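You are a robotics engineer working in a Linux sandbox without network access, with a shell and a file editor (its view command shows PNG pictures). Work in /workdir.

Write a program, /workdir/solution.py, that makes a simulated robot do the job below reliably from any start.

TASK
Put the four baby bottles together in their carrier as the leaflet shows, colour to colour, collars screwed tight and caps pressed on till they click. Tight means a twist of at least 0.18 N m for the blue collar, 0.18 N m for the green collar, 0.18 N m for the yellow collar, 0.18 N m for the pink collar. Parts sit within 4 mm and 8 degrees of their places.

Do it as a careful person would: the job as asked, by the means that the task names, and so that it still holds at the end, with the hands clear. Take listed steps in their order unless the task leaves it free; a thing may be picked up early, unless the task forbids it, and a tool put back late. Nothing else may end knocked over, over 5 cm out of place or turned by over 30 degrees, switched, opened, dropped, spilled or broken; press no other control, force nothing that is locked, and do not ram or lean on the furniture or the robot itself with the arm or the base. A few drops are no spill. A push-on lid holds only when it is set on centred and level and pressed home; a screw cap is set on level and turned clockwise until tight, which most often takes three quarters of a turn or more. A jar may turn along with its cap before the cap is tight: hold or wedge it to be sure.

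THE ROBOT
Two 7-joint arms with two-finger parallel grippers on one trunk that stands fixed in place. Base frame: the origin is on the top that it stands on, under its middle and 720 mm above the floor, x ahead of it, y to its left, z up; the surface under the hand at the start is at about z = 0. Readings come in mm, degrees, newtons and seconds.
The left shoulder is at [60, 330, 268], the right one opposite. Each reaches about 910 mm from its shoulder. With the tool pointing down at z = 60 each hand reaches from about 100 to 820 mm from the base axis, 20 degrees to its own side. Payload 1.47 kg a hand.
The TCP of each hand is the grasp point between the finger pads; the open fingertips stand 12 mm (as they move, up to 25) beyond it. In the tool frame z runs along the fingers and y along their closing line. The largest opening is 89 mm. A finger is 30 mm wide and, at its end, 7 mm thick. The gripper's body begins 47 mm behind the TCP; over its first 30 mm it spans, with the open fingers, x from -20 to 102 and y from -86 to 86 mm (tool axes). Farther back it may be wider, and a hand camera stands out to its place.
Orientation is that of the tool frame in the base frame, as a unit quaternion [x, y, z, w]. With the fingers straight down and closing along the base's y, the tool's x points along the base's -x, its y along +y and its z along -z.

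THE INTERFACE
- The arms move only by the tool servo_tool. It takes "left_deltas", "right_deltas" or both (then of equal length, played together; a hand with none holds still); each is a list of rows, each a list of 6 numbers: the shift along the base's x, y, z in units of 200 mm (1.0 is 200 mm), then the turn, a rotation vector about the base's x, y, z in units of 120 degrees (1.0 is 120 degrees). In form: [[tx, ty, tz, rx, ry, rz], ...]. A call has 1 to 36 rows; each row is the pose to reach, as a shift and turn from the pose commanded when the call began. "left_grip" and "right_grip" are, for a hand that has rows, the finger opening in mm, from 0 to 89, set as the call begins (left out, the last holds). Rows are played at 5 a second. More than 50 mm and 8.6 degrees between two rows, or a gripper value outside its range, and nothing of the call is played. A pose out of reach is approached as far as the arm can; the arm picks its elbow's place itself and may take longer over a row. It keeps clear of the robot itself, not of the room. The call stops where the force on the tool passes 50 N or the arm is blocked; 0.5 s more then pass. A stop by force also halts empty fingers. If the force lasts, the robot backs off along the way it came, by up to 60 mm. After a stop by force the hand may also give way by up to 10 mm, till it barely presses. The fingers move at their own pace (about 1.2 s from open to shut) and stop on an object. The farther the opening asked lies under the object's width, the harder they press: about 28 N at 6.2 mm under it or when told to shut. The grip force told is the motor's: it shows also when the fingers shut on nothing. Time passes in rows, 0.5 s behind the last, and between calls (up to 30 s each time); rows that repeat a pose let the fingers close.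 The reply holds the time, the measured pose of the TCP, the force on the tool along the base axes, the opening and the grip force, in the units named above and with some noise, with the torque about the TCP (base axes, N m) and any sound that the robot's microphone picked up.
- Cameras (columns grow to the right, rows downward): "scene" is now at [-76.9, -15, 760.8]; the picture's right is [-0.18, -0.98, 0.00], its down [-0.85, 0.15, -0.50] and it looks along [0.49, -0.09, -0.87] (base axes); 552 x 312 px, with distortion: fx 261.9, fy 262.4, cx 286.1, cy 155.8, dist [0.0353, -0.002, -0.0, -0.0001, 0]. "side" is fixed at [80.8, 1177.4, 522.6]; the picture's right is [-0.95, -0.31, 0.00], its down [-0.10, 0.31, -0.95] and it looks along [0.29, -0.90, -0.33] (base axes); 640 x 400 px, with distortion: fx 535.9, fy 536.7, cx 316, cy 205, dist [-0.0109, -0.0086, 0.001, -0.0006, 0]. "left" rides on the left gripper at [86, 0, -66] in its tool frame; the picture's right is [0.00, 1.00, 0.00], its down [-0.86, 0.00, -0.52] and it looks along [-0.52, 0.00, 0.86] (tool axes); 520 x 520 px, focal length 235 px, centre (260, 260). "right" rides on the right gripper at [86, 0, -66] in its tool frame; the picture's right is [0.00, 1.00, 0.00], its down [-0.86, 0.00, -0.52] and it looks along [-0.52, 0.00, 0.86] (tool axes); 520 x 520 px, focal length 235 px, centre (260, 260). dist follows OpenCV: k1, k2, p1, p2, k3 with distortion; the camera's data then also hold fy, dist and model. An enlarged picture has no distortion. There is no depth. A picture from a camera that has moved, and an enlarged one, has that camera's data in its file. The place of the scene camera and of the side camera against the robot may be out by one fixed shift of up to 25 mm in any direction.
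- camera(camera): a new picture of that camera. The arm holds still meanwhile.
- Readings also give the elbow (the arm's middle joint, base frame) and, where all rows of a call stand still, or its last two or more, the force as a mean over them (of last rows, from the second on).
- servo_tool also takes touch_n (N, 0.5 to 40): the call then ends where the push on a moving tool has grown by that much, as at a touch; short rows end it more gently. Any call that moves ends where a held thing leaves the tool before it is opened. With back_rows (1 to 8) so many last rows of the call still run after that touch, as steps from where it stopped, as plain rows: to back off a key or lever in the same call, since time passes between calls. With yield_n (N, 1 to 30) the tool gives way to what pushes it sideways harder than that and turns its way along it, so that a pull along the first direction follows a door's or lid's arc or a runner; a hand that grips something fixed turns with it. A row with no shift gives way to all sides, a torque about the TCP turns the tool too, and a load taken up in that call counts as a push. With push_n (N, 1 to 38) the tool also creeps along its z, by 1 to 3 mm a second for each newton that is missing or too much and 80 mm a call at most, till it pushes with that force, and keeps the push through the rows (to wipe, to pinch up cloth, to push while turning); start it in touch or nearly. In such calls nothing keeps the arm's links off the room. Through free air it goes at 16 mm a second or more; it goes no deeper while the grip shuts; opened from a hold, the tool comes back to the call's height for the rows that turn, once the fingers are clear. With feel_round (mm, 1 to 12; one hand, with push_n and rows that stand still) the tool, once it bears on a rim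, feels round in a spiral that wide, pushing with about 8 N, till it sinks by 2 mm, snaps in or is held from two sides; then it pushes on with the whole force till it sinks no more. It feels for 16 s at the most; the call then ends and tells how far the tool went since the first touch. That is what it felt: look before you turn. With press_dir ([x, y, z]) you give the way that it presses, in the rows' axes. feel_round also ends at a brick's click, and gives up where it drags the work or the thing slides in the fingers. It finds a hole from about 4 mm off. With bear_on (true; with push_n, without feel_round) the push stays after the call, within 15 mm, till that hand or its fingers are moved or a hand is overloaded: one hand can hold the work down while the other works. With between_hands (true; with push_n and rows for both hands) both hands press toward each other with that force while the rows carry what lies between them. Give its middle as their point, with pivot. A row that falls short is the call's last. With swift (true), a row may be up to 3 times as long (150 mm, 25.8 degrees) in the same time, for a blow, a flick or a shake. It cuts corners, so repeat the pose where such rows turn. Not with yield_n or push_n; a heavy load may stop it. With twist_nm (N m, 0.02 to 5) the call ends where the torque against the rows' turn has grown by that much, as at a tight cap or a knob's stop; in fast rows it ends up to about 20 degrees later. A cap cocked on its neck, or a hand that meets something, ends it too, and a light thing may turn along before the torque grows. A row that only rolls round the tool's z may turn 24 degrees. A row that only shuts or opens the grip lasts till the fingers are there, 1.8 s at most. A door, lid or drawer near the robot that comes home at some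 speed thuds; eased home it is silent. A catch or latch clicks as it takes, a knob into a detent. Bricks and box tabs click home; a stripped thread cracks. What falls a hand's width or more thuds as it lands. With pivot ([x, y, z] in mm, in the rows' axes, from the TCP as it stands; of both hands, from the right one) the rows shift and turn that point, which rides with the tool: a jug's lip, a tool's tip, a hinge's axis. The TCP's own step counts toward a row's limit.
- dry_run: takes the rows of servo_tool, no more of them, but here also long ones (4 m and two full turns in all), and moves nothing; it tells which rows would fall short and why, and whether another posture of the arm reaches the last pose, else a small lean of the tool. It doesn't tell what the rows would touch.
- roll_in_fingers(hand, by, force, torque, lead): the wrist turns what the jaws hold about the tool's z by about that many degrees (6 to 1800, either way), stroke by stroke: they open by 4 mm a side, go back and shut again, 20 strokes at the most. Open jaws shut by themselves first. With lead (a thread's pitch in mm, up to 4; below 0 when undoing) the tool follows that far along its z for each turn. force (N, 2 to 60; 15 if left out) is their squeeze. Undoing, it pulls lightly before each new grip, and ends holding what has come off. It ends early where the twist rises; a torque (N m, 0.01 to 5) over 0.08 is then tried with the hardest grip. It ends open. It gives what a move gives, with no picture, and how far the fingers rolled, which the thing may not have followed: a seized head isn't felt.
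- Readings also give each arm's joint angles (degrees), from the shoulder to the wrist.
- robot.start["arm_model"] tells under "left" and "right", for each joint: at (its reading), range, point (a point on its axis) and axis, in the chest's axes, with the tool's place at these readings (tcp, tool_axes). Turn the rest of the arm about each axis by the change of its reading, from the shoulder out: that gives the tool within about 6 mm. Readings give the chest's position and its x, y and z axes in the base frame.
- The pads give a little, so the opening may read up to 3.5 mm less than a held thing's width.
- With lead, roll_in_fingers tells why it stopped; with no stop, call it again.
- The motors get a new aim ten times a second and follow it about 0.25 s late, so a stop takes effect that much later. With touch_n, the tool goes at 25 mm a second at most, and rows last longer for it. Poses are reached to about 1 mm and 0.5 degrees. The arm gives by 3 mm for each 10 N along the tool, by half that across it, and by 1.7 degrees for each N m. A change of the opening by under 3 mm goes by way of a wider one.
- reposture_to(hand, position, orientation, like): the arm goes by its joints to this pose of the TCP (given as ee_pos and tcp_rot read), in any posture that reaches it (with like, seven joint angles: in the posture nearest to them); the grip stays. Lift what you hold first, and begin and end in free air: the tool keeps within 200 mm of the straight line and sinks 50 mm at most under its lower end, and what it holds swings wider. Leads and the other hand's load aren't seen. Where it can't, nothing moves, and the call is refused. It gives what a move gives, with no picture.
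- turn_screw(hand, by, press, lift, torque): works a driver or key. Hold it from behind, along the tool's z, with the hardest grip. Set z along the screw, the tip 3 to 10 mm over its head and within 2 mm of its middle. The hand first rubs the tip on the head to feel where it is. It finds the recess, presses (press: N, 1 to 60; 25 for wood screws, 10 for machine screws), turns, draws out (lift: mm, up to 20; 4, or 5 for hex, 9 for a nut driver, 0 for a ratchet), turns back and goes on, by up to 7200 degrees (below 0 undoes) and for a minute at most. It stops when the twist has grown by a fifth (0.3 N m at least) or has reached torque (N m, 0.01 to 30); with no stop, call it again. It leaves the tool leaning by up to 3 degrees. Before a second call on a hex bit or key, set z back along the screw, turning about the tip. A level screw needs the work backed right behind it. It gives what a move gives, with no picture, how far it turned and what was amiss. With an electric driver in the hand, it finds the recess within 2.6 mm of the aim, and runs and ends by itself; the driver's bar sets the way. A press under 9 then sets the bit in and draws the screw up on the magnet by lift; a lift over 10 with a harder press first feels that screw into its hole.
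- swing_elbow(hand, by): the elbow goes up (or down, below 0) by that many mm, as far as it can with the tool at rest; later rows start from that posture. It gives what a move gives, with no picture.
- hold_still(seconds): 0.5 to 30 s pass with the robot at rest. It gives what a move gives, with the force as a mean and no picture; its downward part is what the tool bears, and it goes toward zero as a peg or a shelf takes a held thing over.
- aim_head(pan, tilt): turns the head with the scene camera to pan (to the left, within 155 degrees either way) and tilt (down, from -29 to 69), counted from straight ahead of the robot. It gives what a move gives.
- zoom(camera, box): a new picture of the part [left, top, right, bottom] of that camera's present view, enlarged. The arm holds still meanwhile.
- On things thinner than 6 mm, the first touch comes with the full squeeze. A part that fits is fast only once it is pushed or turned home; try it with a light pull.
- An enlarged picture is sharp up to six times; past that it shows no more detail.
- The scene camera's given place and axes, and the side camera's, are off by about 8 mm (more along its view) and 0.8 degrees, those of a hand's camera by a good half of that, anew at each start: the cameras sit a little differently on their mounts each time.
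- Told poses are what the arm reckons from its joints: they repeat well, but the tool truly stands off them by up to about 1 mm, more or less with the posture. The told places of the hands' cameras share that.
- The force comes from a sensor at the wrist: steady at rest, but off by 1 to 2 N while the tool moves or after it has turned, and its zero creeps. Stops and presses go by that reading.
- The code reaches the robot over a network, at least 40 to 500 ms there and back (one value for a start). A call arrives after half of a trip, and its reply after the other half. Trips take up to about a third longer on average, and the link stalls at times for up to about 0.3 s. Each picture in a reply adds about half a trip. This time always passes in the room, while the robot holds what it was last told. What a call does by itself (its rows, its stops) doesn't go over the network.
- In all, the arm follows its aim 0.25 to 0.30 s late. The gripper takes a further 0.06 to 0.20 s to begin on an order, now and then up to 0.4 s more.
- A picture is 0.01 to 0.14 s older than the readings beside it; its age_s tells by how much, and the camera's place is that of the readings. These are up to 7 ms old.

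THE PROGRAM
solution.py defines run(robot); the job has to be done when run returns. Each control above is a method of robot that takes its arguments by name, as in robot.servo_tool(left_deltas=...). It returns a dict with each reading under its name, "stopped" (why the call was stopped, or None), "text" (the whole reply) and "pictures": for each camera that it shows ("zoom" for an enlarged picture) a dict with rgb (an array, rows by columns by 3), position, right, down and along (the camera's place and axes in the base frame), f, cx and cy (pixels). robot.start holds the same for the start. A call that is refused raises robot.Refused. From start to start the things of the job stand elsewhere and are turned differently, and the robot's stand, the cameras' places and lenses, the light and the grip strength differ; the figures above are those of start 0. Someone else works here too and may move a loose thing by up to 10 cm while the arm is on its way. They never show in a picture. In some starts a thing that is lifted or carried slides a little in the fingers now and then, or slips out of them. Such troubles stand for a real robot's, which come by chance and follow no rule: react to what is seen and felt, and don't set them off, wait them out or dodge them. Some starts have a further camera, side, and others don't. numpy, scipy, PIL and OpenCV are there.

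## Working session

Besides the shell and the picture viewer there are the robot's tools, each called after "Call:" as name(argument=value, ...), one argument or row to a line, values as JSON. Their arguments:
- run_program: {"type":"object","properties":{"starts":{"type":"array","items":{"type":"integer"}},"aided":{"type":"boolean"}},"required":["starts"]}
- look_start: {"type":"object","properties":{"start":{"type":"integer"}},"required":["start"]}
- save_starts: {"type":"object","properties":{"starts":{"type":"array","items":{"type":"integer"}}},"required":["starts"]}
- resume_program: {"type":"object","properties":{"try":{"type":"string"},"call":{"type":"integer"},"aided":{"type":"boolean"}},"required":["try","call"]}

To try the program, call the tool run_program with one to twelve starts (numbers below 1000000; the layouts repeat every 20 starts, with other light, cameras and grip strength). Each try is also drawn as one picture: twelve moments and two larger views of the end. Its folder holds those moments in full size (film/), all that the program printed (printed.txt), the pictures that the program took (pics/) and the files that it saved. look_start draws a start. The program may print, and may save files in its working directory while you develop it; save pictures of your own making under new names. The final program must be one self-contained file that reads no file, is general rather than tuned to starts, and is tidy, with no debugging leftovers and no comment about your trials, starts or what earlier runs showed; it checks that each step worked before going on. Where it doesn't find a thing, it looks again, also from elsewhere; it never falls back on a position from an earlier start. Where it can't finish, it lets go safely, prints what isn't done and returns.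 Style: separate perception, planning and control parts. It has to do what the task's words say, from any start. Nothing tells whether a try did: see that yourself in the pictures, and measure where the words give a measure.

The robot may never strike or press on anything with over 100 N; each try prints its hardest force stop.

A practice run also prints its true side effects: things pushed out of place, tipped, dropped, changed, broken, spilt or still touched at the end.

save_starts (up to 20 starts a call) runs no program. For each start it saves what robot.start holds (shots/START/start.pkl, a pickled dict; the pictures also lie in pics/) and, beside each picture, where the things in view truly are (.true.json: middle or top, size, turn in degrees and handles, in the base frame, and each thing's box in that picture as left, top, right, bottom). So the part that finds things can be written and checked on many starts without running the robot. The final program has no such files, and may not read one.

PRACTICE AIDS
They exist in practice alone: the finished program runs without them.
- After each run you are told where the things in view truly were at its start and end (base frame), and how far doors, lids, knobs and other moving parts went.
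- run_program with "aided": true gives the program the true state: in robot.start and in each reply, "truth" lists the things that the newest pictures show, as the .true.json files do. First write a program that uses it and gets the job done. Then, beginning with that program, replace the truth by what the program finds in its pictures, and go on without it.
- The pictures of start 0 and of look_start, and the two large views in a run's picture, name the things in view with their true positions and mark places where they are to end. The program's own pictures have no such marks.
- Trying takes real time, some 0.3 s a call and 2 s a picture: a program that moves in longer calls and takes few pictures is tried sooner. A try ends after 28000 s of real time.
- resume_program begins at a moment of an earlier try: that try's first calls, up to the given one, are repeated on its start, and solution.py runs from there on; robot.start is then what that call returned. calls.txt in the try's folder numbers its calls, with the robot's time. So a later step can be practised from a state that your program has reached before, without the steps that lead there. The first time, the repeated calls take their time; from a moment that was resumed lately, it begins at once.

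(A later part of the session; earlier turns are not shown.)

```bash
cd /workdir && cat src/g_job.py
```

```text
# ======================================================================================
# The job
# ======================================================================================

VANTAGES = (((330, 230, 330), 0, 8), ((420, 180, 330), 75, 0), ((400, 400, 330), 80, 5),
            ((400, 280, 330), 190, -8), ((380, 190, 300), 270, 0), ((280, 520, 330), 265, 0))
PARKING = ((180, 560, 350), 242, 0)


def on_side(hand, position, yaw, pitch):
    """A pose given for the left hand, mirrored for the right one."""
    side = 1 if hand == "left" else -1
    return Pose.facing(np.multiply(position, [1, side, 1]), side * yaw, 0, pitch)


def around(part, margin):
    """Points that enclose the part with a margin."""
    surface = part.surface()
    return surface + margin * unit(surface - part.middle)


class Mover:
    """Moves one arm at a time over the table, while the other waits at the side."""

    def __init__(self, robot, table, chains):
        readings = dict(robot.start)
        self.arms = {hand: Arm(robot, hand, readings) for hand in HANDS}
        self.planner = RoutePlanner(table, chains)
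        self.parked = set()

    def use(self, hand):
        for other in set(HANDS) - {hand}:
            self.park(other)
        return self.join(hand)

    def join(self, hand):
        """Bring that hand into use beside the other one."""
        self.parked.discard(hand)
        return self.arms[hand]

    def park(self, hand):
        if hand not in self.parked and not self.travel(self.arms[hand], on_side(hand, *PARKING)):
            raise Mishap(f"the {hand} arm finds no way to the side")
        self.parked.add(hand)

    def travel(self, arm, goal, opening=None, then=()):
        """Go to goal by a clear way, provided that the poses after it are in reach too; tells whether it went."""
        if not arm.grip and self._drift(arm) > 45:
            self.straighten(arm)
        return (self._go(arm, goal, opening, then)
                or self._drift(arm) > 15 and self.straighten(arm) and self._go(arm, goal, opening, then))

    def _go(self, arm, goal, opening=None, then=()):
        widest = max(arm.opening, opening or 0)
        company = [Hand(other.pose, other.opening) for other in self.arms.values() if other.hand not in self.parked | {arm.hand}]
        routes = self.planner.routes(arm.hand, arm.pose, arm.joints, goal, widest, arm.grip and arm.grip.held, company)
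        for route in islice(routes, 4):
            if arm.can_follow([*route, *then]):
                arm.follow(route, opening)
                return True
        return False

    def _usual_posture(self, arm):
        joints, reached = self.planner.chains[arm.hand].solve([arm.pose])
        return joints[0] if reached[0] else arm.joints

    def _drift(self, arm):
        """How far the elbow has wandered from where the plans expect it."""
        return abs(arm.joints - self._usual_posture(arm))[2]

    def straighten(self, arm):
        """Bring the arm back to its usual posture, high over the table; tells whether that was possible."""
        base, pose = self.planner.chains[arm.hand].base, arm.pose
        offset = (pose.position - base) * [1, 1, 0]
        height = 390 if arm.grip else 310
        high = Pose.facing(base + np.clip(np.linalg.norm(offset), 280, 520) * unit(offset) + height * UP, pose.attitude[0])
        if not self._go(arm, high):
            return False
        with suppress(Mishap):
            arm.take_posture(self._usual_posture(arm))
        return self._drift(arm) < 15


class Scout:
    """Finds the things on the table and keeps their places up to date."""
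    CLEAR = {"bottle": 0.5, "teat": 0.36, "collar": 0.6, "cap": 0.6}

    def __init__(self, table, mover):
        self.table, self.mover = table, mover
        self.random = np.random.default_rng(0)
        self.disproved = []

    def _tour(self, hands=("right", "left"), scatter=0.0):
        """Bring the hands to places from which they see the table; yields a picture from each."""
        for hand, (position, yaw, pitch) in product(hands, VANTAGES):
            arm, stray = self.mover.use(hand), scatter * self.random.uniform(-1, 1, 4)
            if self.mover.travel(arm, on_side(hand, position + stray[:3] * [70, 70, 30], yaw + 20 * stray[3], pitch),
                                 None if arm.grip else 88):
                yield arm, arm.look()

    def _circle(self, place, hand=None):
        """Bring a hand, by default the nearer one, over a place from several sides; yields a picture from each."""
        arm = self.mover.use(hand or Trunk.hands(place)[0])
        base = self.mover.planner.chains[arm.hand].base
        azimuth, radius = bearing(place - base), np.linalg.norm((place - base)[:2])
        yaws = azimuth + np.array([305, 225, 135, 55])
        for yaw in yaws if arm.joints[6] * np.sign(base[1]) > 0 else yaws[::-1]:
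            for reach in np.clip(radius, 260, 640) - np.array([0, 80, 160]):
                pose = Pose.facing(base + reach * heading(azimuth) - 40 * heading(yaw) + 220 * UP, yaw)
                if self.mover.travel(arm, pose, 88):
                    yield arm, arm.look()
                    break

    def survey(self):
        """Look the table over, set the cameras right by the carrier, and find all the things."""
        table, views = self.table, []
        for scatter in (0.0, 0.3, 0.6):
            views += [view for _, view in self._tour(scatter=scatter)]
            for arm in self.mover.arms.values():
                arm.lens.wood = wood_tone([view.picture for view in views if view.lens is arm.lens])
            for view in views:
                view.recolour()
            table.carrier = find_carrier(views)
            if table.carrier:
                break
        else:
            raise Mishap("the carrier is nowhere to be seen")
        table.ground = Ground(views)
        table.leaflet = find_leaflet(views, table.ground)
        for hand in HANDS:
            views += self._calibrate(hand)
        for view in views:
            view.remount()
        table.ground = Ground(views)
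        table.leaflet = find_leaflet(views, table.ground)
        wide, close = self._trace_towel()
        self._take_stock(views + wide, 0.0, on_carrier=False)
        self._take_stock(close, 0.7, on_carrier=False)
        table.towel_as_found = table.ground.towel

    def _calibrate(self, hand):
        """Set that hand's camera right by the carrier; gives the wide pictures taken for it."""
        table = self.table
        for _ in range(3):
            rims = np.array([table.carrier.well(colour) + 55 * heading(a) for colour in COLOURS for a in range(0, 360, 90)])
            views = [view for arm, wide in self._circle(table.carrier.middle, hand) for view in (wide, arm.zoom(rims))]
            self.mover.arms[hand].lens.error = np.zeros(6)
            table.carrier = calibrate(views, find_carrier(views[::2]) or table.carrier)
            if views and min(weigh([view], table.carrier, (), 1.5).score for view in views) > 0.35:
                break
        return views[::2]

    def _trace_towel(self):
        """Look at the towel from all sides to tell what it covers; gives the wide pictures and the close ones."""
        ground, wide, close = self.table.ground, [], []
        for arm, view in self._circle(ground.towel.middle) if len(ground.towel.cells) else ():
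            wide.append(view)
            close.append(arm.zoom(ground.towel.middle + [160 * heading(a) for a in range(0, 360, 45)]))
        if wide:
            ground.towel = Towel(wide, self.table.parts())
        return wide, close

    def review_towel(self):
        """Find where the towel lies now, and what shows of the parts by it."""
        for views in filter(None, self._trace_towel()):
            self._take_stock(views, 0.7)

    def search(self, near=None):
        """Look for the parts that are missing: round the given place first, then all over the table."""
        if not self.table.missing():
            return
        views = []
        for _, view in in_turn(self._circle(near) if near is not None else (), self._tour(scatter=1.0)):
            views.append(view)
            self._take_stock(views[-8:], 0.9 if len(views) < 3 else 0.7)
            if not self.table.missing():
                return
        self.review_towel()
        self._take_stock(views, 0.0)

    def _take_stock(self, views, strictness, on_carrier=True):
        """Look in the pictures for the parts that are missing or are no longer where they were."""
        table = self.table
        if self._gone(views, table.carrier):
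            self._refind_carrier(views)
        gone = [part for part in table.loose if self._gone(views, part)]
        wanted = table.missing() + [(part.kind, part.colour) for part in gone]
        for sighting in self._find(views, wanted, gone, on_carrier) if wanted else []:
            part, clarity = sighting.part, sighting.score / self.CLEAR[sighting.part.kind]
            former = [old for old in table.loose if old in gone and old.name == part.name]
            doubted = any(old.name == part.name and overlapping(old, part) for old in self.disproved)
            if (part.kind, part.colour) in table.missing():
                table.loose += [part] if clarity > (1.0 if doubted else strictness) else []
            elif former and clarity > 0.9:
                table.loose[table.loose.index(former[0])] = part

    def _find(self, views, wanted, gone, on_carrier=True):
        table = self.table

        def allowed(spot):
            beside_carrier = table.carrier.distance(spot[None] * [1, 1, 0])[0] > 0
            return table.leaflet.distance(spot[None])[0] > -5 and (on_carrier or beside_carrier)

        seats = [replace(table.seat(kind, well), colour=paint) for (kind, paint), well in product(set(wanted), COLOURS)
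                 if on_carrier and len(table.stacks[well]) == KINDS.index(kind)]
        return PartSearch(views, table.ground, table.things(*gone), allowed).find(wanted, seats)

    def _gone(self, views, body):
        """Whether the pictures show the body's place well, and no sign of it."""
        evidence = weigh(best_views(views, body.middle, 3), body, self.table.things(body), 2.5)
        return evidence.points > 20 and evidence.outline < 0.15

    def _refind_carrier(self, views):
        table, carrier = self.table, find_carrier(views)
        if carrier:
            carrier = fit_body(views, carrier, (), ON_TABLE, (1.5, 1.0))
        if carrier and carrier.colours == table.carrier.colours and weigh(views, carrier, (), 1.5).score > 0.3:
            table.move_carrier(carrier)
            return True
        return False

    def examine(self, arm, part):
        """Take a close look at a loose part and round it; gives the part as it now is, or None."""
        table = self.table
        close, wide = arm.zoom(around(part, 18)), arm.look()
        table.loose.remove(part)
        seen = self._make_out(close, part, fit_any_way)
        if not seen:
            sightings = self._find([close, wide], [(part.kind, part.colour)], [])
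            clear = [s.part for s in sightings if s.score > 0.8 * self.CLEAR[part.kind]]
            seen = next(filter(None, in_turn((self._make_out(close, s.part, fit_any_way) for s in sightings), clear)), None)
        if not seen:
            self.disproved.append(part)
            self.search(part.middle)
            return None
        seen = (seen.upright() if seen.tilt < 2 else seen).above_table()
        table.loose.append(seen)
        self._take_stock([wide], 1.0)
        return seen if seen in table.loose else None

    def inspect(self, part):
        """Go and look at a loose part from above, in case it lies otherwise than was thought."""
        for arm, _ in islice(self._circle(part.middle), self.random.integers(3), None):
            return self.examine(arm, part)

    def _make_out(self, view, guess, fit):
        """The part near the guess that a close picture shows beyond doubt, or None."""
        others = self.table.things(guess)
        part = fit(view, guess, others, looseness(5, 5))
        plain = weigh([view], part, others, 1.0)
        sure = snugness(view, part, others) > SNUG - 0.03 and plain.score > 0.6 * self.CLEAR[part.kind] and plain.points > 20
        return part if sure else None

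    def examine_held(self, arm, view):
        """Find how the part really sits in the fingers; tells whether the picture showed that."""
        pose = arm.pose
        part = fit_closely(view, pose.to_base(arm.grip.held), (), looseness([4, 1.2, 5], [1.5, 8, 1.5], pose.rotation))
        if snugness(view, part, ()) < SNUG - 0.03:
            return False
        arm.grip = replace(arm.grip, held=pose.to_tool(part))
        return True

    def examine_seat(self, arm, view, colour):
        """Correct the places of the carrier and of what stands in that colour's well."""
        table = self.table
        held = [arm.pose.to_base(arm.grip.held)] if arm.grip else []
        others = table.parts() + held
        carrier = fit_body([view], table.carrier, others, looseness([4, 4, 0.05], [0.05, 0.05, 1.0]), (1.5, 1.0, 0.6, 0.4))
        evidence = weigh([view], carrier, others, 1.0)
        if evidence.score < 0.25:
            views = in_turn([arm.look()], (view for _, view in self._tour([arm.hand])))
            if not any(self._refind_carrier([view]) for view in views):
                raise Mishap("the carrier is nowhere to be seen")
            return evidence
        table.move_carrier(carrier)
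        stack = table.stacks[colour]
        if stack:
            bottle = fit_body([view], stack[0], table.things(stack[0]) + held, looseness([1.2, 1.2, 0.3], 0.3), (0.7, 0.4, 0.3))
            stack[:] = [part.moved(np.eye(3), (bottle.middle - stack[0].middle) * [1, 1, 0]) for part in stack]
        return evidence

    def check_top(self, arm, colour):
        """Make sure by a close look that the top part in that colour's well sits as it should."""
        table, expected = self.table, self.table.stacks[colour][-1]
        view = arm.zoom(around(expected, 18))
        for fit in (fit_closely, fit_any_way):
            seen = self._make_out(view, expected, fit)
            if seen and seen.sits_at(expected):
                return
        table.unseat(colour)
        table.loose += [seen] if seen else []
        raise Mishap(f"the {expected.name} does not sit in its place")


class Draper:
    """Handles the towel: holds it down, turns it up in search of a part, and puts it back where it lay."""
    PINCH, SPREAD, HOVER = 36, 60, 90.0
    TURN_UPS = ((0, 130), (180, 400), (90, 400), (315, 400), (180, 400), (45, 400), (270, 400), (0, 400), (135, 400), (225, 400))

    def __init__(self, table, planner, mover, scout):
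        self.table, self.planner, self.mover, self.scout = table, planner, mover, scout
        self.turn_ups = list(self.TURN_UPS)

    @contextmanager
    def holding_down(self, holder):
        """With the hand that is nearer to the towel, if it is free, hold the cloth down by the part that the holder has."""
< truncated lines 309-370 >
...self.table.carrier.middle - towel.middle) + side))]
        with suppress(Mishap):
            self.fold(tip, self.table.towel_as_found.middle - tip, height)
        self.scout.review_towel()
        return True

    def put_back(self):
        """Slide the towel's middle back to where it was found and fold in what trails; tells whether it lies there."""
        home, slid = self.table.towel_as_found, False
        for _ in range(8):
            if self.table.ground.towel.disturbed:
                self.scout.review_towel()
            towel = self.table.ground.towel
            if not len(towel.cells):
                return towel is home
            miss, strays = home.middle - towel.middle, home.gap(towel.cells)
            astray, trails = np.linalg.norm(miss) > 28, strays.max() > 70
            if not astray and not trails:
                return True
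            slid, tail = astray and not (slid and trails), towel.cells[strays.argmax()]
            with suppress(Mishap):
                if slid:
                    self.slide(miss)
                else:
                    self.fold(tail, (strays.max() + 20) * unit(home.middle - tail), 100)
        return False


class Fitter:
    """Picks parts up, seats them, screws collars tight and presses caps on."""
    TIGHT = 0.18
    TRIES = np.array([[0, 0, 0], [0, 0, 0], [1, 0, 0], [-1, 0, 0], [0, 1, 0], [0, -1, 0]])
    LEEWAY = {"bottle": 3.5, "teat": 2.0, "collar": 2.0, "cap": 1.5}
    NEARLY_IN = {"bottle": 8.0, "teat": 4.0, "collar": 4.0, "cap": 3.5}

    def __init__(self, table, chains, mover, scout):
        self.table, self.mover, self.scout = table, mover, scout
        self.planner = GripPlanner(table, chains)
        self.draper = Draper(table, self.planner, mover, scout)

    def fit(self, kind, colour):
        """Do one step of the leaflet for one bottle."""
        clicked = len(self.table.stacks[colour]) == KINDS.index(kind) and self.seat(kind, colour)
        if kind == "collar":
            self.tighten(colour)
        if kind == "cap" and not clicked:
            self.press_cap(colour)
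        self.table.settle(kind, colour)

    def seat(self, kind, colour):
        """Bring the part to that colour's well, if need be by way of another place; tells whether it clicked."""
        table = self.table
        for _ in range(12):
            parts, seat = self._locate(Table.sort(kind, colour)), table.seat(kind, colour)
            part = min(parts, key=lambda p: np.linalg.norm(p.middle - seat.middle), default=None)
            if not part:
                raise Mishap(f"the {seat.name} is not to be seen")
            if part.sits_at(seat):
                table.loose.remove(part)
                table.stacks[colour].append(seat)
                return False
            transfer = self.planner.next_transfer(part, seat)
            if not transfer:
                self.scout.inspect(part)
                raise Mishap(f"there is no way to take the {seat.name}")
            arm, entangled = self.mover.use(transfer.hand), table.ground.towel.touches(transfer.part)
            if not self.pick(arm, transfer):
                continue
            if transfer.goal is seat:
                return self.insert(arm, kind, colour)
            with self.draper.holding_down(arm) if entangled else nullcontext():
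                self.set_down(arm, transfer.goal, arm.pose if entangled else None)
        raise Mishap(f"the {kind} for the {colour} bottle is not to be got hold of")

    def _locate(self, sort):
        """The loose parts of that sort; if none is known, look for one, at last under the towel."""
        table = self.table
        if table.ground.towel.disturbed:
            self.scout.review_towel()
            if not all(map(table.ground.towel.touches, table.loose_parts(sort))):
                self.draper.put_back()
        if not table.loose_parts(sort):
            self.scout.search()
        while not table.loose_parts(sort) and self.draper.turn_up():
            pass
        return table.loose_parts(sort)

    def pick(self, arm, transfer):
        """Take the part, unless it is out of reach or a close look calls for a new plan; tells whether it did."""
        grip, (_, planned, opening) = transfer.grip, transfer.pick
        if not self.mover.travel(arm, planned.backed(STAND_OFF), opening, then=[planned]):
            self.planner.shun(arm.hand, planned)
            return False
        part = self.scout.examine(arm, transfer.part)
        pose = part and grip.near(part, planned.rotation)
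        if not pose or (pose.apart(planned) > (9, 8)).any():
            return False
        arm.follow([pose.backed(STAND_OFF - 10)])
        arm.feel(pose, 5)
        if arm.pose.apart(pose)[0] > 4:
            self.planner.shun(arm.hand, pose)
            arm.follow([pose.backed(STAND_OFF)])
            return False
        self.table.loose.remove(part)
        self.table.ground.towel.disturbed |= self.table.ground.towel.touches(part)
        arm.set_opening(0)
        arm.grip = grip
        arm.check_grip()
        arm.follow([arm.pose.raised(25)])
        return True

    def _hover(self, arm, goal, like=None):
        """Carry the held part over goal; gives the stance from which it is to be left there."""
        for _ in range(4):
            stance = self.planner.stance(arm.hand, arm.grip, goal, like=like)
            if not stance:
                break
            if self.mover.travel(arm, stance.pose.raised(LEAD_IN[goal.kind]), then=[stance.pose]):
                return stance
            self.planner.shun(arm.hand, stance.pose)
        raise Mishap(f"there is no way to put the {goal.name} down")

    @staticmethod
    def _let_go(arm, opening):
        arm.grip = None
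        arm.set_opening(opening)
        arm.follow([arm.pose.backed(STAND_OFF)])

    def set_down(self, arm, goal, like=None):
        """Leave the held part on the table, with the hand turned like that pose if one is given."""
        for _ in range(3):
            goal = goal.raised(arm.grip.fall(goal))
            stance = self._hover(arm, goal, like)
            self.scout.examine_held(arm, arm.zoom(around(arm.pose.to_base(arm.grip.held), 14)))
            pose = arm.grip.near(goal, stance.pose.rotation)
            if (pose.apart(stance.pose) < (10, 8)).all():
                break
        arm.follow([pose.raised(20)])
        arm.feel(pose.raised(-5 - goal.lowest), 3, stride=3)
        part = arm.pose.to_base(arm.grip.held)
        part = part.upright() if part.tilt < 45 else part
        self.table.loose.append(part.raised(self.table.ground.floor(part.middle) - part.lowest))
        self._let_go(arm, stance.opening)

    def insert(self, arm, kind, colour):
        """Set the held part in its place and let go of it; tells whether it clicked."""
        table, lead_in = self.table, LEAD_IN[kind]
        arm.clicked = False
        for aside in self.TRIES:
            stance = self._hover(arm, table.seat(kind, colour))
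            well = table.carrier.well(colour) + [45 * heading(a) for a in range(0, 360, 45)]
            view = arm.zoom(np.r_[around(arm.pose.to_base(arm.grip.held), 10), well])
            self.scout.examine_held(arm, view)
            if self.scout.examine_seat(arm, view, colour).score < 0.25:
                continue
            seat = table.seat(kind, colour)
            pose = arm.grip.near(seat, stance.pose.rotation)
            if (pose.apart(stance.pose) > (10, 8)).any():
                continue
            pose = Pose(pose.position + about(UP, pose.attitude[0]) @ aside * self.LEEWAY[kind], pose.rotation)
            arm.follow([pose.raised(lead_in - 5)])
            if any(self._lower(arm, pose) < self.NEARLY_IN[kind] for _ in range(2)):
                break
            arm.follow([pose.raised(lead_in)])
        else:
            raise Mishap(f"the {kind} does not go into its place on the {colour} bottle")
        if kind == "cap" and not arm.clicked:
            arm.feel(pose.raised(-10), 12, stride=2)
        table.stacks[colour].append(seat)
        self._let_go(arm, stance.opening)
        self.scout.check_top(arm, colour)
        return arm.clicked

    @staticmethod
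    def _lower(arm, pose):
        """Go down to the pose, or to a light touch; gives the height that is left."""
        arm.feel(pose.raised(-2.5), 5 if arm.force[2] < 3 else 3, stride=5)
        return arm.pose.position[2] - pose.position[2]

    def _come_over(self, part, tcp, opening):
        """Bring a hand straight over the part; gives the arm, its pose at tcp and how far it can turn from there."""
        for _ in range(3):
            stroke = self.planner.stroke(part, tcp, opening)
            if not stroke:
                break
            hand, pose, degrees = stroke
            arm = self.mover.use(hand)
            if self.mover.travel(arm, pose.raised(40), opening, then=[pose]):
                return arm, pose, degrees
            self.planner.shun(hand, pose)
        raise Mishap(f"the {part.name} cannot be reached from above")

    def tighten(self, colour):
        """Run the collar down, stroke by stroke; then bear on it hard, which wedges the bottle in its well, and twist."""
        stack = self.table.stacks[colour]
        over_foot = 12.0 + finger_reach(43.0)
        home = stack[0].origin[2] + Table.HOME["collar"] + over_foot
        arm, start, sweep = self._come_over(stack[2], stack[2].at(over_foot), 58)
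        height, slips, stops = np.inf, 0, 0
        for _ in range(int(900 / max(sweep, 60)) + 6):
            self._take_ring(arm, start)
            idle, last = arm.twist, height < home + 3 or stops > 0
            push = 33 if last else 20
            arm.bear_down(start.position + min(slips, 3) * self.table.carrier.frame[:, 0], push)
            limit = max(self.TIGHT + 0.08 - (arm.twist - idle), 0.1)
            turned, stopped = arm.turn(min(sweep, 150) if last else sweep, 12 if last else 20, push_n=push, twist_nm=limit)
            height, slips = arm.pose.position[2], slips + last
            start = start.raised(height - start.position[2])
            stack[2] = replace(stack[2], origin=start.position - over_foot * UP)
            stops = stops + 1 if "torque" in (stopped or "") else 0
            if stops and height > home + 4.5:
                turned, stops = turned + arm.turn(-turned, push_n=10)[0], 0
            arm.set_opening(58)
            arm.rise(36)
            if stops and height < home + 2.5 + stops:
                arm.follow([arm.pose.raised(30)])
                return
            arm.turn(-turned)
            arm.follow([start.raised(10)])
        raise Mishap(f"the {stack[2].name} does not get tight")

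    @staticmethod
    def _take_ring(arm, pose):
        """Shut the fingers on the collar's upper ring, so that their tips stand over its shoulder."""
        for _ in range(4):
            arm.feel(pose.raised(1.0), 5)
            arm.set_opening(0)
            width = arm.opening
            if 40 < width < 45.5:
                return
            arm.set_opening(58)
            pose = pose.raised(-3.0 if width < 40 else 2.5)
        raise Mishap("the collar's ring is not to be felt")

    def press_cap(self, colour):
        """Press on the cap's top with the fingertips, harder each time, till it clicks."""
        cap = self.table.stacks[colour][3]
        arm, top, _ = self._come_over(cap, cap.at(cap.shape.height + finger_reach(12)), 12)
        arm.clicked = False
        for force in (20, 30, 38):
            arm.feel(top.raised(-20), force, stride=2)
            arm.follow([top.raised(12)])
            if arm.clicked:
                break
        arm.follow([top.raised(40)], 63)
        self.scout.check_top(arm, colour)
        if not arm.clicked:
            print(f"The {cap.name} sits level and has been pressed hard, but no click was heard.")

    def recover(self):
        """After a mishap: put down what is still held, get clear, and find what has been lost."""
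        for arm in (arm for hand, arm in self.mover.arms.items() if hand not in self.mover.parked):
            if arm.holding:
                with suppress(Mishap):
                    self._set_aside(arm)
            if arm.holding:
                with suppress(Mishap):
                    arm.feel(arm.pose.raised(-arm.pose.to_base(arm.grip.held).lowest - 5), 3)
            place = arm.pose.position
            with suppress(Mishap):
                self._let_go(arm, min(max(arm.opening, arm.grip.width if arm.grip else 0) + 12, 88))
            with suppress(Mishap):
                self.scout.search(place)

    def _set_aside(self, arm):
        """Leave the held part at a free place: upright if the grip allows, else as it is."""
        part = arm.pose.to_base(arm.grip.held)
        for axis, spot in product((UP, part.axis), self.planner.free_spots(part)):
            goal = replace(part, origin=spot, axis=axis).above_table()
            goal = goal.raised(arm.grip.fall(goal))
            if self.planner.stance(arm.hand, arm.grip, goal):
                return self.set_down(arm, goal)


def assemble(table, fitter):
    """Work through the leaflet's steps, each for all four bottles, taking up again whatever goes wrong."""
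    setbacks = Counter()

    def due(step):
        kind, colour = step
        before = all((earlier, colour) in table.done for earlier in KINDS[:KINDS.index(kind)])
        return before and step not in table.done and setbacks[step] < 6

    def turn(step):
        kind, colour = step
        toward_supply = table.carrier.well(colour)[1] * (1 if kind in ("bottle", "teat") else -1)
        by_towel = all(map(table.ground.towel.touches, table.loose_parts(Table.sort(kind, colour))))
        return KINDS.index(kind), setbacks[step] // 2, by_towel, toward_supply

    while step := min(filter(due, product(KINDS, COLOURS)), key=turn, default=None):
        try:
            fitter.fit(*step)
        except Mishap as mishap:
            print(f"Setback: {mishap}.")
            setbacks[step] += 1
            fitter.recover()


def run(robot):
    table = Table()
    chains = {hand: Chain(robot.start["arm_model"][hand], robot.start["chest position"]) for hand in HANDS}
    mover = Mover(robot, table, chains)
    scout = Scout(table, mover)
    fitter = Fitter(table, chains, mover, scout)
    try:
        scout.survey()
        assemble(table, fitter)
        if not fitter.draper.put_back():
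            print("Not done: the towel is not back where it lay.")
    except Mishap as mishap:
        print(f"Stopping: {mishap}.")
    for hand in HANDS:
        with suppress(Mishap):
            mover.park(hand)
    undone = [f"{kind} of the {colour} bottle" for kind, colour in product(KINDS, COLOURS) if (kind, colour) not in table.done]
    print("Not done: " + ", ".join(undone) if undone else "All four bottles are put together.")
```

```bash
cd /workdir && sed -n 305,372p src/g_job.py; ./lg 038_start1010 296 332 220
```

```text
    @contextmanager
    def holding_down(self, holder):
        """With the hand that is nearer to the towel, if it is free, hold the cloth down by the part that the holder has."""
        hand = Trunk.hands(self.table.ground.towel.middle)[0]
        if hand == holder.hand:
            yield
            return
        arm = self.mover.join(hand)
        try:
            pins = self.planner.pins(hand, holder.pose.to_base(holder.grip.held), Hand(holder.pose, holder.opening))
            for pose in islice(pins, 4):
                if self.mover.travel(arm, pose.raised(STAND_OFF), 0, then=[pose]):
                    arm.feel(pose.raised(-5), 5)
                    arm.pin()
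                    break
            yield
        finally:
            arm.rise(60)
            self.mover.park(hand)

    def _touch(self, place, opening, way):
        """Set the fingertips on the cloth near place; gives the arm and its pose there."""
        for _ in range(3):
            plan = self.planner.on_towel(place, opening, [self.HOVER * UP, *way])
            if not plan:
                break
            hand, pose = plan
            arm = self.mover.use(hand)
            self.planner.shun(hand, pose)
            if self.mover.travel(arm, pose.raised(self.HOVER), opening, then=[pose]):
                self.table.ground.towel.disturbed = True
                arm.feel(pose.raised(-3), 4)
                return arm, pose
        raise Mishap("the towel is not to be reached")

    def fold(self, place, shift, height):
        """Pinch the cloth near place, lift it so high, and let it down that much farther on."""
        for _ in range(4):
            arm, pose = self._touch(place, self.PINCH, [shift + height * UP, shift + 50 * UP])
            over = Pose(pose.position + shift, pose.rotation)
            caught = arm.pinch()
            try:
                if caught:
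                    arm.follow([pose.raised(max(height / 2, self.HOVER)), over.raised(height), over.raised(self.HOVER)])
                    arm.feel(over.raised(50), 3)
                    return
            finally:
                arm.set_opening(self.PINCH + 10)
                arm.follow([arm.pose.raised(70)])
        raise Mishap("the towel is not to be got hold of")

    def slide(self, shift):
        """Push the whole towel along the table."""
        arm, _ = self._touch(self.table.ground.towel.middle, self.SPREAD, [shift])
        arm.wipe(shift)
        arm.rise(40)
        arm.follow([arm.pose.raised(60)])

    def turn_up(self):
        """Lift the towel by one more side, that toward the carrier first, and let it down; tells whether a side was left."""
        towel = self.table.ground.towel
        if not self.turn_ups or not len(towel.cells):
            return False
        side, height = self.turn_ups.pop(0)
        tip = towel.cells[np.argmax(towel.cells @ heading(bearing(self.table.carrier.middle - towel.middle) + side))]
        with suppress(Mishap):
            self.fold(tip, self.table.towel_as_found.middle - tip, height)
#296 [487] close snug 0.44 score 0.81/45 teat [365.1 -29.6 160.8] t1.1 ERR [-0.9 0.4 -1.2] tilt 0 moved [-0.9 1. -2.4]
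#296 [487] examine_held -> True origin [-0.9 0.1 38.5] lean -1.2 roll -0.4
#296 [487] examine_seat -> 0.58 carrier [367.6 -70.6 0. ] 90.8 green bottle [367.5 -30.5 63.1] t0.0 ERR [ 0.5 -0.5 0.1] tilt 0
#297 [488] l 2 {} [369.6 -31.8 174.2] [135. -1. -1.] F [-0.1, -0.1, -0.2] Mz 0.01 w 26.3 28 hardest press of base, trunk or arm so far: 39 N
#298 [490] l 7 {touch_n: 5} [369.2 -31.9 148.8] [135. -0. -1.] F [0.0, 0.7, 2.5] Mz 0.0 w 26.3 28 hardest press of base, trunk or arm so far: 39 N
#299 [491] l 1 {left_grip: 40.0} [368.4 -31.3 147.5] [135. -0. -1.] F [0.5, 0.5, -0.2] Mz 0.0 w 40.3 0 hardest press of base, trunk or arm so far: 39 N
#300 [493] l 3 {} [368.5 -32.1 212.9] [135. -0. -1.] F [0.3, -0.1, -0.2] Mz -0.02 w 40.3 0 hardest press of base, trunk or arm so far: 39 N
#301 [493] close snug 0.42 score 0.79/55 teat [367.9 -30.2 132.5] t0.3 ERR [-0.1 -0.2 -0.5] tilt 0 moved [ 0.3 0.2 -0.4]
#301 [493] fit (teat, blue)
#301 [493] next_transfer -> left teat [575.8 348.5 21.9] t0.0 ERR [ 9.8 0.5 -0.1] tilt 0 lean 0 cost 0.0 open 40 goal [365.9 49.4 133. ] t0
#303 [498] l 16 {left_grip: 40.0} [575.9 348.4 100.6] [-180. -0. -0.] F [0.3, 0.2, -0.1] Mz 0.0 w 40.3 0 hardest press of base, trunk or arm so far: 39 N
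#305 [498] close snug 0.45 score 0.54/56 teat [567.7 347.8 23. ] t0.2 ERR [ 1.7 -0.2 1. ] tilt 0 moved [-8.1 -0.7 1.2]
#305 [498] close snug 0.45 score 0.54/56 teat [567.7 347.8 23. ] t0.2 ERR [ 1.7 -0.2 1. ] tilt 0 moved [0. 0. 0.]
#305 [498] close snug 0.28 score 0.52/56 teat [569.8 350.8 11. ] t50.2 ERR [ 3.8 2.8 -11. ] tilt 0 moved [ 1.5 -3.2 -1.5]
#305 [498] close snug 0.45 score 0.54/56 teat [567.7 347.8 23. ] t0.1 ERR [ 1.7 -0.2 1. ] tilt 0 moved [1.5 3.3 9.7]
#305 [498] close snug 0.45 score 0.54/56 teat [567.7 347.8 23. ] t0.1 ERR [ 1.7 -0.2 1. ] tilt 0 moved [-0.5 -0. -0.4]
#306 [504] l 2 {} [568.4 347.2 92.4] [-180. -0. -0.] F [0.2, 0.1, -0.6] Mz -0.02 w 40.3 0 hardest press of base, trunk or arm so far: 39 N
#307 [507] l 8 {touch_n: 5} [567.5 347.5 37.2] [180. 0. 0.] F [0.3, -0.1, 0.3] Mz 0.01 w 40.3 0 hardest press of base, trunk or arm so far: 39 N
#308 [508] l 1 {left_grip: 0.0} [567.5 347.5 37.3] [-180. 0. 0.] F [0.2, 0.0, 0.2] Mz 0.01 w 0.0 21 hardest press of base, trunk or arm so far: 39 N
#308 [508] MISHAP the teat is not in the fingers, which stand at 0 mm
#309 [510] l 1 {left_grip: 38.4} [567.5 347.5 37.2] [-180. 0. 0.] F [0.3, 0.1, 0.1] Mz 0.01 w 38.2 0 hardest press of base, trunk or arm so far: 39 N
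#310 [511] l 3 {} [567.2 348.3 102.6] [-180. 0. 0.] F [0.0, -0.3, 0.2] Mz 0.01 w 38.2 0 hardest press of base, trunk or arm so far: 39 N
#310 [511] search [(teat, amber)] [567.5 347.5 37.3]
#312 [516] l 20 {left_grip: 88.0} [545.2 314. 219.5] [57. 0. -0.] F [0.3, 0.4, 1.0] Mz -0.01 w 88.6 0 hardest press of base, trunk or arm so far: 39 N
#313 [516] _find -> 1 views, gone [] 0.75 teat [622.1 306.8 22.3] t0.9 ERR [ 0.1 -0.2 0.3] tilt 0
#313 [516] search -> [] teat [622.1 306.8 22.3] t0.9 ERR [ 0.1 -0.2 0.3] tilt 0
#313 [516] fit (teat, blue)
#313 [516] next_transfer -> left teat [622.1 306.8 22.3] t0.9 ERR [ 0.1 -0.2 0.3] tilt 0 lean 0 cost 0.1 open 40 goal [365.9 49.4 133. ] t0
#315 [520] l 13 {left_grip: 40.0} [623.4 308.1 101.3] [126. 1. -0.] F [0.1, -0.1, 0.4] Mz 0.0 w 39.6 0 hardest press of base, trunk or arm so far: 39 N
#317 [520] close snug 0.44 score 0.73/55 teat [622.6 306.5 23. ] t0.2 ERR [ 0.6 -0.5 1. ] tilt 0 moved [ 0.5 -0.3 0.8]
#317 [520] close snug 0.44 score 0.73/55 teat [622.7 306.5 23. ] t0.2 ERR [ 0.7 -0.5 1. ] tilt 0 moved [ 0. -0. 0.]
#317 [520] close snug 0.29 score 0.62/58 teat [629.8 300.8 17.6] t45.3 ERR [ 7.8 -6.2 -4.4] tilt 0 moved [-0. 0.2 -1. ]
#317 [520] close snug 0.44 score 0.73/55 teat [622.6 306.5 23. ] t0.3 ERR [ 0.6 -0.5 1. ] tilt 0 moved [ 2.1 -2.5 1.7]
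#317 [520] close snug 0.44 score 0.73/55 teat [622.6 306.6 22.8] t0.3 ERR [ 0.6 -0.4 0.8] tilt 0 moved [-0.1 0.2 -0.2]
#318 [525] l 2 {} [622.8 306.3 92.5] [126. -0. 0.] F [-0.2, -0.1, 0.7] Mz 0.0 w 39.6 0 hardest press of base, trunk or arm so far: 39 N
#319 [528] l 8 {touch_n: 5} [622.7 306.7 37.4] [126. -0. 0.] F [0.5, 0.0, -0.4] Mz 0.0 w 39.6 0 hardest press of base, trunk or arm so far: 39 N
#320 [530] l 1 {left_grip: 0.0} [622.7 306.8 37.4] [126. -0. 0.] F [0.6, 0.1, -0.3] Mz 0.0 w 26.6 28 hardest press of base, trunk or arm so far: 39 N
#321 [531] l 3 {} [622.7 306.6 62.5] [126. -0. 0.] F [0.3, 0.3, -0.1] Mz 0.0 w 26.6 28 hardest press of base, trunk or arm so far: 39 N
#323 [537] l 24 {} [364.8 48.9 176.7] [135. 0. -0.] F [0.6, 0.5, -0.7] Mz 0.0 w 26.6 28 hardest press of base, trunk or arm so far: 39 N
#324 [537] close snug 0.43 score 0.84/46 teat [362.3 51.2 157.9] t1.4 ERR [-1.7 1.2 -3.1] tilt 1 moved [-2.3 2.3 -4.6]
#324 [537] examine_held -> True origin [-2.6 0.1 40.7] lean -1.6 roll -0.4
#324 [537] examine_seat -> 0.43 carrier [367.5 -70.6 0. ] 90.8 blue bottle [364.1 47.5 63.2] t0.0 ERR [-11.9 -30.5 7.2] tilt 75
#325 [538] l 2 {} [368. 44.8 177.3] [135. -1. -2.] F [0.2, 0.1, -0.3] Mz 0.0 w 26.6 28 hardest press of base, trunk or arm so far: 39 N
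#326 [540] l 7 {touch_n: 5} [366.5 44.9 149.2] [135. -0. -1.] F [0.0, 0.5, 0.0] Mz 0.0 w 26.6 28 hardest press of base, trunk or arm so far: 39 N
#327 [542] l 1 {left_grip: 40.0} [366.5 45. 149.2] [135. -0. -1.] F [-0.2, 0.2, 0.2] Mz 0.0 w 39.6 0 hardest press of base, trunk or arm so far: 39 N
#328 [543] l 3 {} [366.6 43.9 214.5] [135. -0. -1.] F [-0.2, 0.3, -0.2] Mz -0.01 w 39.6 0 hardest press of base, trunk or arm so far: 39 N
#329 [543] close snug 0.15 score 0.05/28 teat [362.9 54.1 121.3] t39.4 ERR [ -5.1 84.1 -11.7] tilt 0 moved [ -1.2 6.6 -11.8]
#329 [543] close snug 0.15 score 0.05/28 teat [362.9 54.1 121.3] t39.4 ERR [ -5.1 84.1 -11.7] tilt 0 moved [ -1.2 6.6 -11.8]
#329 [543] close snug 0.14 score 0.06/45 teat [353.5 51.2 124.8] t137.6 ERR [-14.5 81.2 -8.2] tilt 0 moved [-9.5 -2.9 3.6]
#329 [543] close snug 0.14 score 0.05/63 teat [362.9 57.5 122.8] t137.3 ERR [ -5.1 87.5 -10.2] tilt 0 moved [1.7 0. 0.9]
#329 [543] close snug 0.20 score 0.05/79 teat [358. 53.1 128. ] t65.5 ERR [-10. 83.1 -5. ] tilt 0 moved [ 1.3 -0.9 4.7]
#329 [543] close snug 0.19 score 0.05/52 teat [358.4 57.8 119.6] t64.7 ERR [ -9.6 87.8 -13.4] tilt 0 moved [ 0.4 3.9 -6. ]
#329 [543] MISHAP the teat does not sit in its place
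#330 [553] l 1 {left_grip: 51.6} [366.6 43.8 214.3] [135. -0. -1.] F [0.1, 0.0, -0.4] Mz 0.0 w 51.5 0 hardest press of base, trunk or arm so far: 39 N
#331 [554] l 3 {} [367.4 42. 279.3] [135. -0. -1.] F [-0.1, 0.3, 0.0] Mz -0.01 w 51.5 0 hardest press of base, trunk or arm so far: 39 N
#331 [554] search [(teat, amber)] [366.6 43.9 214.5]
```

```bash
cd /workdir && sed -n 330,550p src/a_models.py
```

```text
@dataclass(eq=False)
class Carrier:
    """The plate with its row of wells; its x runs along the row, its y toward the labels."""
    origin: np.ndarray
    frame: np.ndarray
    colours: tuple

    FLOOR = 8.0
    PITCH = 80.0
    PLATE = np.array([[-165.0, -42.0, 0.0], [165.0, 48.0, 8.0]])
    LABEL = np.array([[-21.8, 34.1, 8.1], [21.8, 34.1, 8.1], [21.8, 44.8, 8.1], [-21.8, 44.8, 8.1]])
    BORE = (26.4, 20.0)
    size = 175.0

    @property
    def middle(self):
        return self.origin + self.FLOOR * UP

    def _slot(self, colour):
        return np.array([(self.colours.index(colour) - 1.5) * self.PITCH, 0.0, self.FLOOR])

    def well(self, colour):
        """The middle of that well's floor."""
        return self.origin + self.frame @ self._slot(colour)

    def moved(self, rotation, shift):
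        return replace(self, origin=rotation @ self.origin + shift, frame=rotation @ self.frame)

    def _from_nearest_well(self, points):
        local = (points - self.origin) @ self.frame - self.FLOOR * UP
        local[..., 0] -= (np.clip(np.round(local[..., 0] / self.PITCH + 1.5), 0, 3) - 1.5) * self.PITCH
        return local

    def contains(self, points):
        return WELL.contains(self._from_nearest_well(points))

    def distance(self, points):
        plate = box_distance((points - self.origin) @ self.frame, *self.PLATE)
        return np.minimum(plate, WELL.distance(self._from_nearest_well(points)))

    def edges(self, eye, spacing):
        local = (eye - self.origin) @ self.frame
        pieces = []
        for colour in self.colours:
            slot, paint = self._slot(colour), PAINTS.index(colour)
            ring = WELL.edges(local - slot, paint, spacing)
            pieces.append(ring[ring.paint != UNPAINTED].moved(np.eye(3), slot))
            pieces.append(Edges.polygon(self.LABEL + [slot[0], 0, 0], spacing, paint))
        edges = Edges.join(pieces).moved(self.frame, self.origin)
        bores = [Edges.circle(*self.BORE, spacing).moved(self.frame, self.well(colour)) for colour in self.colours]
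        return Edges.join([edges[~blocked(edges.points, eye, [self])], *bores])


@dataclass(eq=False)
class Leaflet:
    """The leaflet on its stand, with the wall and the window behind it.

    origin is the middle of its foot; x leads to the wall."""
    origin: np.ndarray
    frame: np.ndarray

    HALF_WIDTH = 210.0
    size = np.inf
    SLOPE = np.array([np.sin(np.radians(28)), 0.0, np.cos(np.radians(28))])
    BOXES = (((190, -2e3, -1e3), (2e3, 2e3, 2e3)), ((160, -2e3, 0), (2e3, -230, 2e3)), ((112, -2e3, 0), (2e3, -230, 40)))

    @property
    def middle(self):
        return self.origin

    def moved(self, rotation, shift):
        return replace(self, origin=rotation @ self.origin + shift, frame=rotation @ self.frame)

    def distance(self, points):
        local = (points - self.origin) @ self.frame
        block = box_distance(local, (0, -self.HALF_WIDTH, -50), (400, self.HALF_WIDTH, 280))
        board = np.maximum(block, local @ np.cross(self.SLOPE, [0, 1, 0]))
        return np.min([board] + [box_distance(local, *box) for box in self.BOXES], axis=0)

    def edges(self, eye, spacing):
        corners = np.outer([-1, 1], [0, self.HALF_WIDTH, 0])
        lines = [Edges.line(*corners, 2 * spacing)] + [Edges.line(c, c + 250 * self.SLOPE, 2 * spacing) for c in corners]
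        return Edges.join(lines).moved(self.frame, self.origin)


@dataclass
class Trunk:
    """What one hand must avoid of the robot: the head's post, both arms' columns, the other arm's shoulder."""
    hand: str

    COLUMNS = np.array([[60.0, 330.0], [60.0, -330.0]])
    middle, size = np.zeros(3), np.inf

    @staticmethod
    def hands(place):
        """The hand that is nearer to a place, and the farther one."""
        return HANDS if place[1] >= 0 else HANDS[::-1]

    @staticmethod
    def post_distance(points):
        return np.minimum(box_distance(points, (-110, -45, -50), (65, 45, 135)),
                          box_distance(points, (-140, -22, -50), (25, 22, 900)))

    def distance(self, points):
        columns = np.linalg.norm(points[:, None, :2] - self.COLUMNS, axis=2)
        shoulder = np.maximum(columns[:, 1 - HANDS.index(self.hand)] - 135, 170 - points[:, 2])
        return np.min([self.post_distance(points), columns.min(1) - 62, shoulder], axis=0)


@dataclass
class Table:
    """What is known to be on the table."""
    carrier: Carrier = None
    leaflet: Leaflet = None
    ground: "Ground" = None
    towel_as_found: "Towel" = None
    loose: list = field(default_factory=list)
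    stacks: dict = field(default_factory=lambda: {colour: [] for colour in COLOURS})
    done: set = field(default_factory=set)

    SEATS = {"bottle": 0.0, "teat": 103.0, "collar": 104.0, "cap": 111.5}
    HOME = {"bottle": 0.0, "teat": 103.0, "collar": 97.5, "cap": 110.0}

    @staticmethod
    def sort(kind, colour):
        """The kind and the paint of the part that a bottle of that colour takes."""
        return kind, "amber" if kind == "teat" else colour

    def parts(self):
        return self.loose + [part for stack in self.stacks.values() for part in stack]

    def loose_parts(self, sort):
        return [part for part in self.loose if (part.kind, part.colour) == sort]

    def things(self, *but):
        return [thing for thing in [self.carrier] + self.parts() if thing and thing not in but]

    def fixtures(self, hand):
        return [Trunk(hand)] + ([self.leaflet] if self.leaflet else [])

    def missing(self):
        """The sorts of the parts whose places are not known."""
        sorts = [self.sort(kind, colour) for kind in KINDS for colour in COLOURS]
        for part in self.parts():
            sorts.remove((part.kind, part.colour))
        return sorts

    def seat(self, kind, colour):
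        """The part as it stands when it has just been set in its place."""
        stack = self.stacks[colour]
        foot = stack[0].origin if stack else self.carrier.well(colour)
        return Part(*self.sort(kind, colour), foot + self.SEATS[kind] * UP)

    def settle(self, kind, colour):
        """Note that the part is right home."""
        stack = self.stacks[colour]
        stack[-1] = replace(stack[-1], origin=stack[0].origin + self.HOME[kind] * UP)
        self.done.add((kind, colour))

    def unseat(self, colour):
        """Note that the top part of that stack is no longer there."""
        self.done.discard((self.stacks[colour].pop().kind, colour))

    def move_carrier(self, carrier):
        """Take over a new place of the carrier, with all that stands in it."""
        rotation = carrier.frame @ self.carrier.frame.T
        shift = carrier.origin - rotation @ self.carrier.origin
        self.stacks = {colour: [part.moved(rotation, shift) for part in stack] for colour, stack in self.stacks.items()}
        self.carrier = carrier


def blocked(points, eye, bodies):
    """Which of the points the bodies hide from eye."""
    hidden = np.zeros(len(points), bool)
    sight, reach = unit(eye - points), np.linalg.norm(eye - points, axis=1)
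    for body in bodies:
        nearest = ((body.middle - points) * sight).sum(1)
        passing = np.linalg.norm(points + nearest[:, None] * sight - body.middle, axis=1)
        ask = (passing < body.size) & (nearest > -body.size) & ~hidden
        if ask.any():
            start = np.maximum(nearest[ask] - body.size, 2.0)
            along = np.minimum(start[:, None] + np.linspace(0, min(2 * body.size, 130), 28), reach[ask, None])
            hidden[ask] = body.contains(points[ask, None] + along[..., None] * sight[ask, None]).any(1)
    return hidden


def finger_reach(opening):
    """How far the fingertips stand beyond the TCP: they swing forward as they close."""
    return 12 + np.sqrt(55 ** 2 - (35.465 - (88.9 - opening) / 2) ** 2) - 42.04


def gripper_boxes(opening):
    """The hand as boxes (low corner, high corner) in the tool frame."""
    pad, tip = opening / 2, finger_reach(opening)
    elbow = 66 + 0.23 * opening
    finger = [((-15, pad, tip - 10), (15, pad + 7, tip)),
              ((-15, pad, tip - 38), (15, pad + 13.5, tip - 10)),
              ((-17, pad + 2, tip - 56), (17, pad + 21, tip - 38)),
              ((-19, 15, tip - 66), (19, (pad + 21 + elbow) / 2, tip - 52)),
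              ((-19, 15, tip - 96), (19, elbow, tip - 66))]
    mirrored = [((lo[0], -hi[1], lo[2]), (hi[0], -lo[1], hi[2])) for lo, hi in finger]
    body = [((-22, -50, -75), (22, 50, -47)), ((-37, -50, -150), (37, 50, -75)),
            ((-56, -30, -122), (-37, 30, -83)), ((37, -24, -135), (108, 24, -62))]
    return np.array(finger + mirrored + body, float)



@dataclass
class Hand:
    """A hand with its wrist, as something for the other hand to avoid."""
    pose: Pose
    opening: float

    WRIST = ((-60, -60, -330), (60, 60, -150))
    middle, size = np.zeros(3), np.inf

    def distance(self, points):
        local = (points - self.pose.position) @ self.pose.rotation
        return np.min([box_distance(local, *box) for box in [*gripper_boxes(self.opening), self.WRIST]], axis=0)
```

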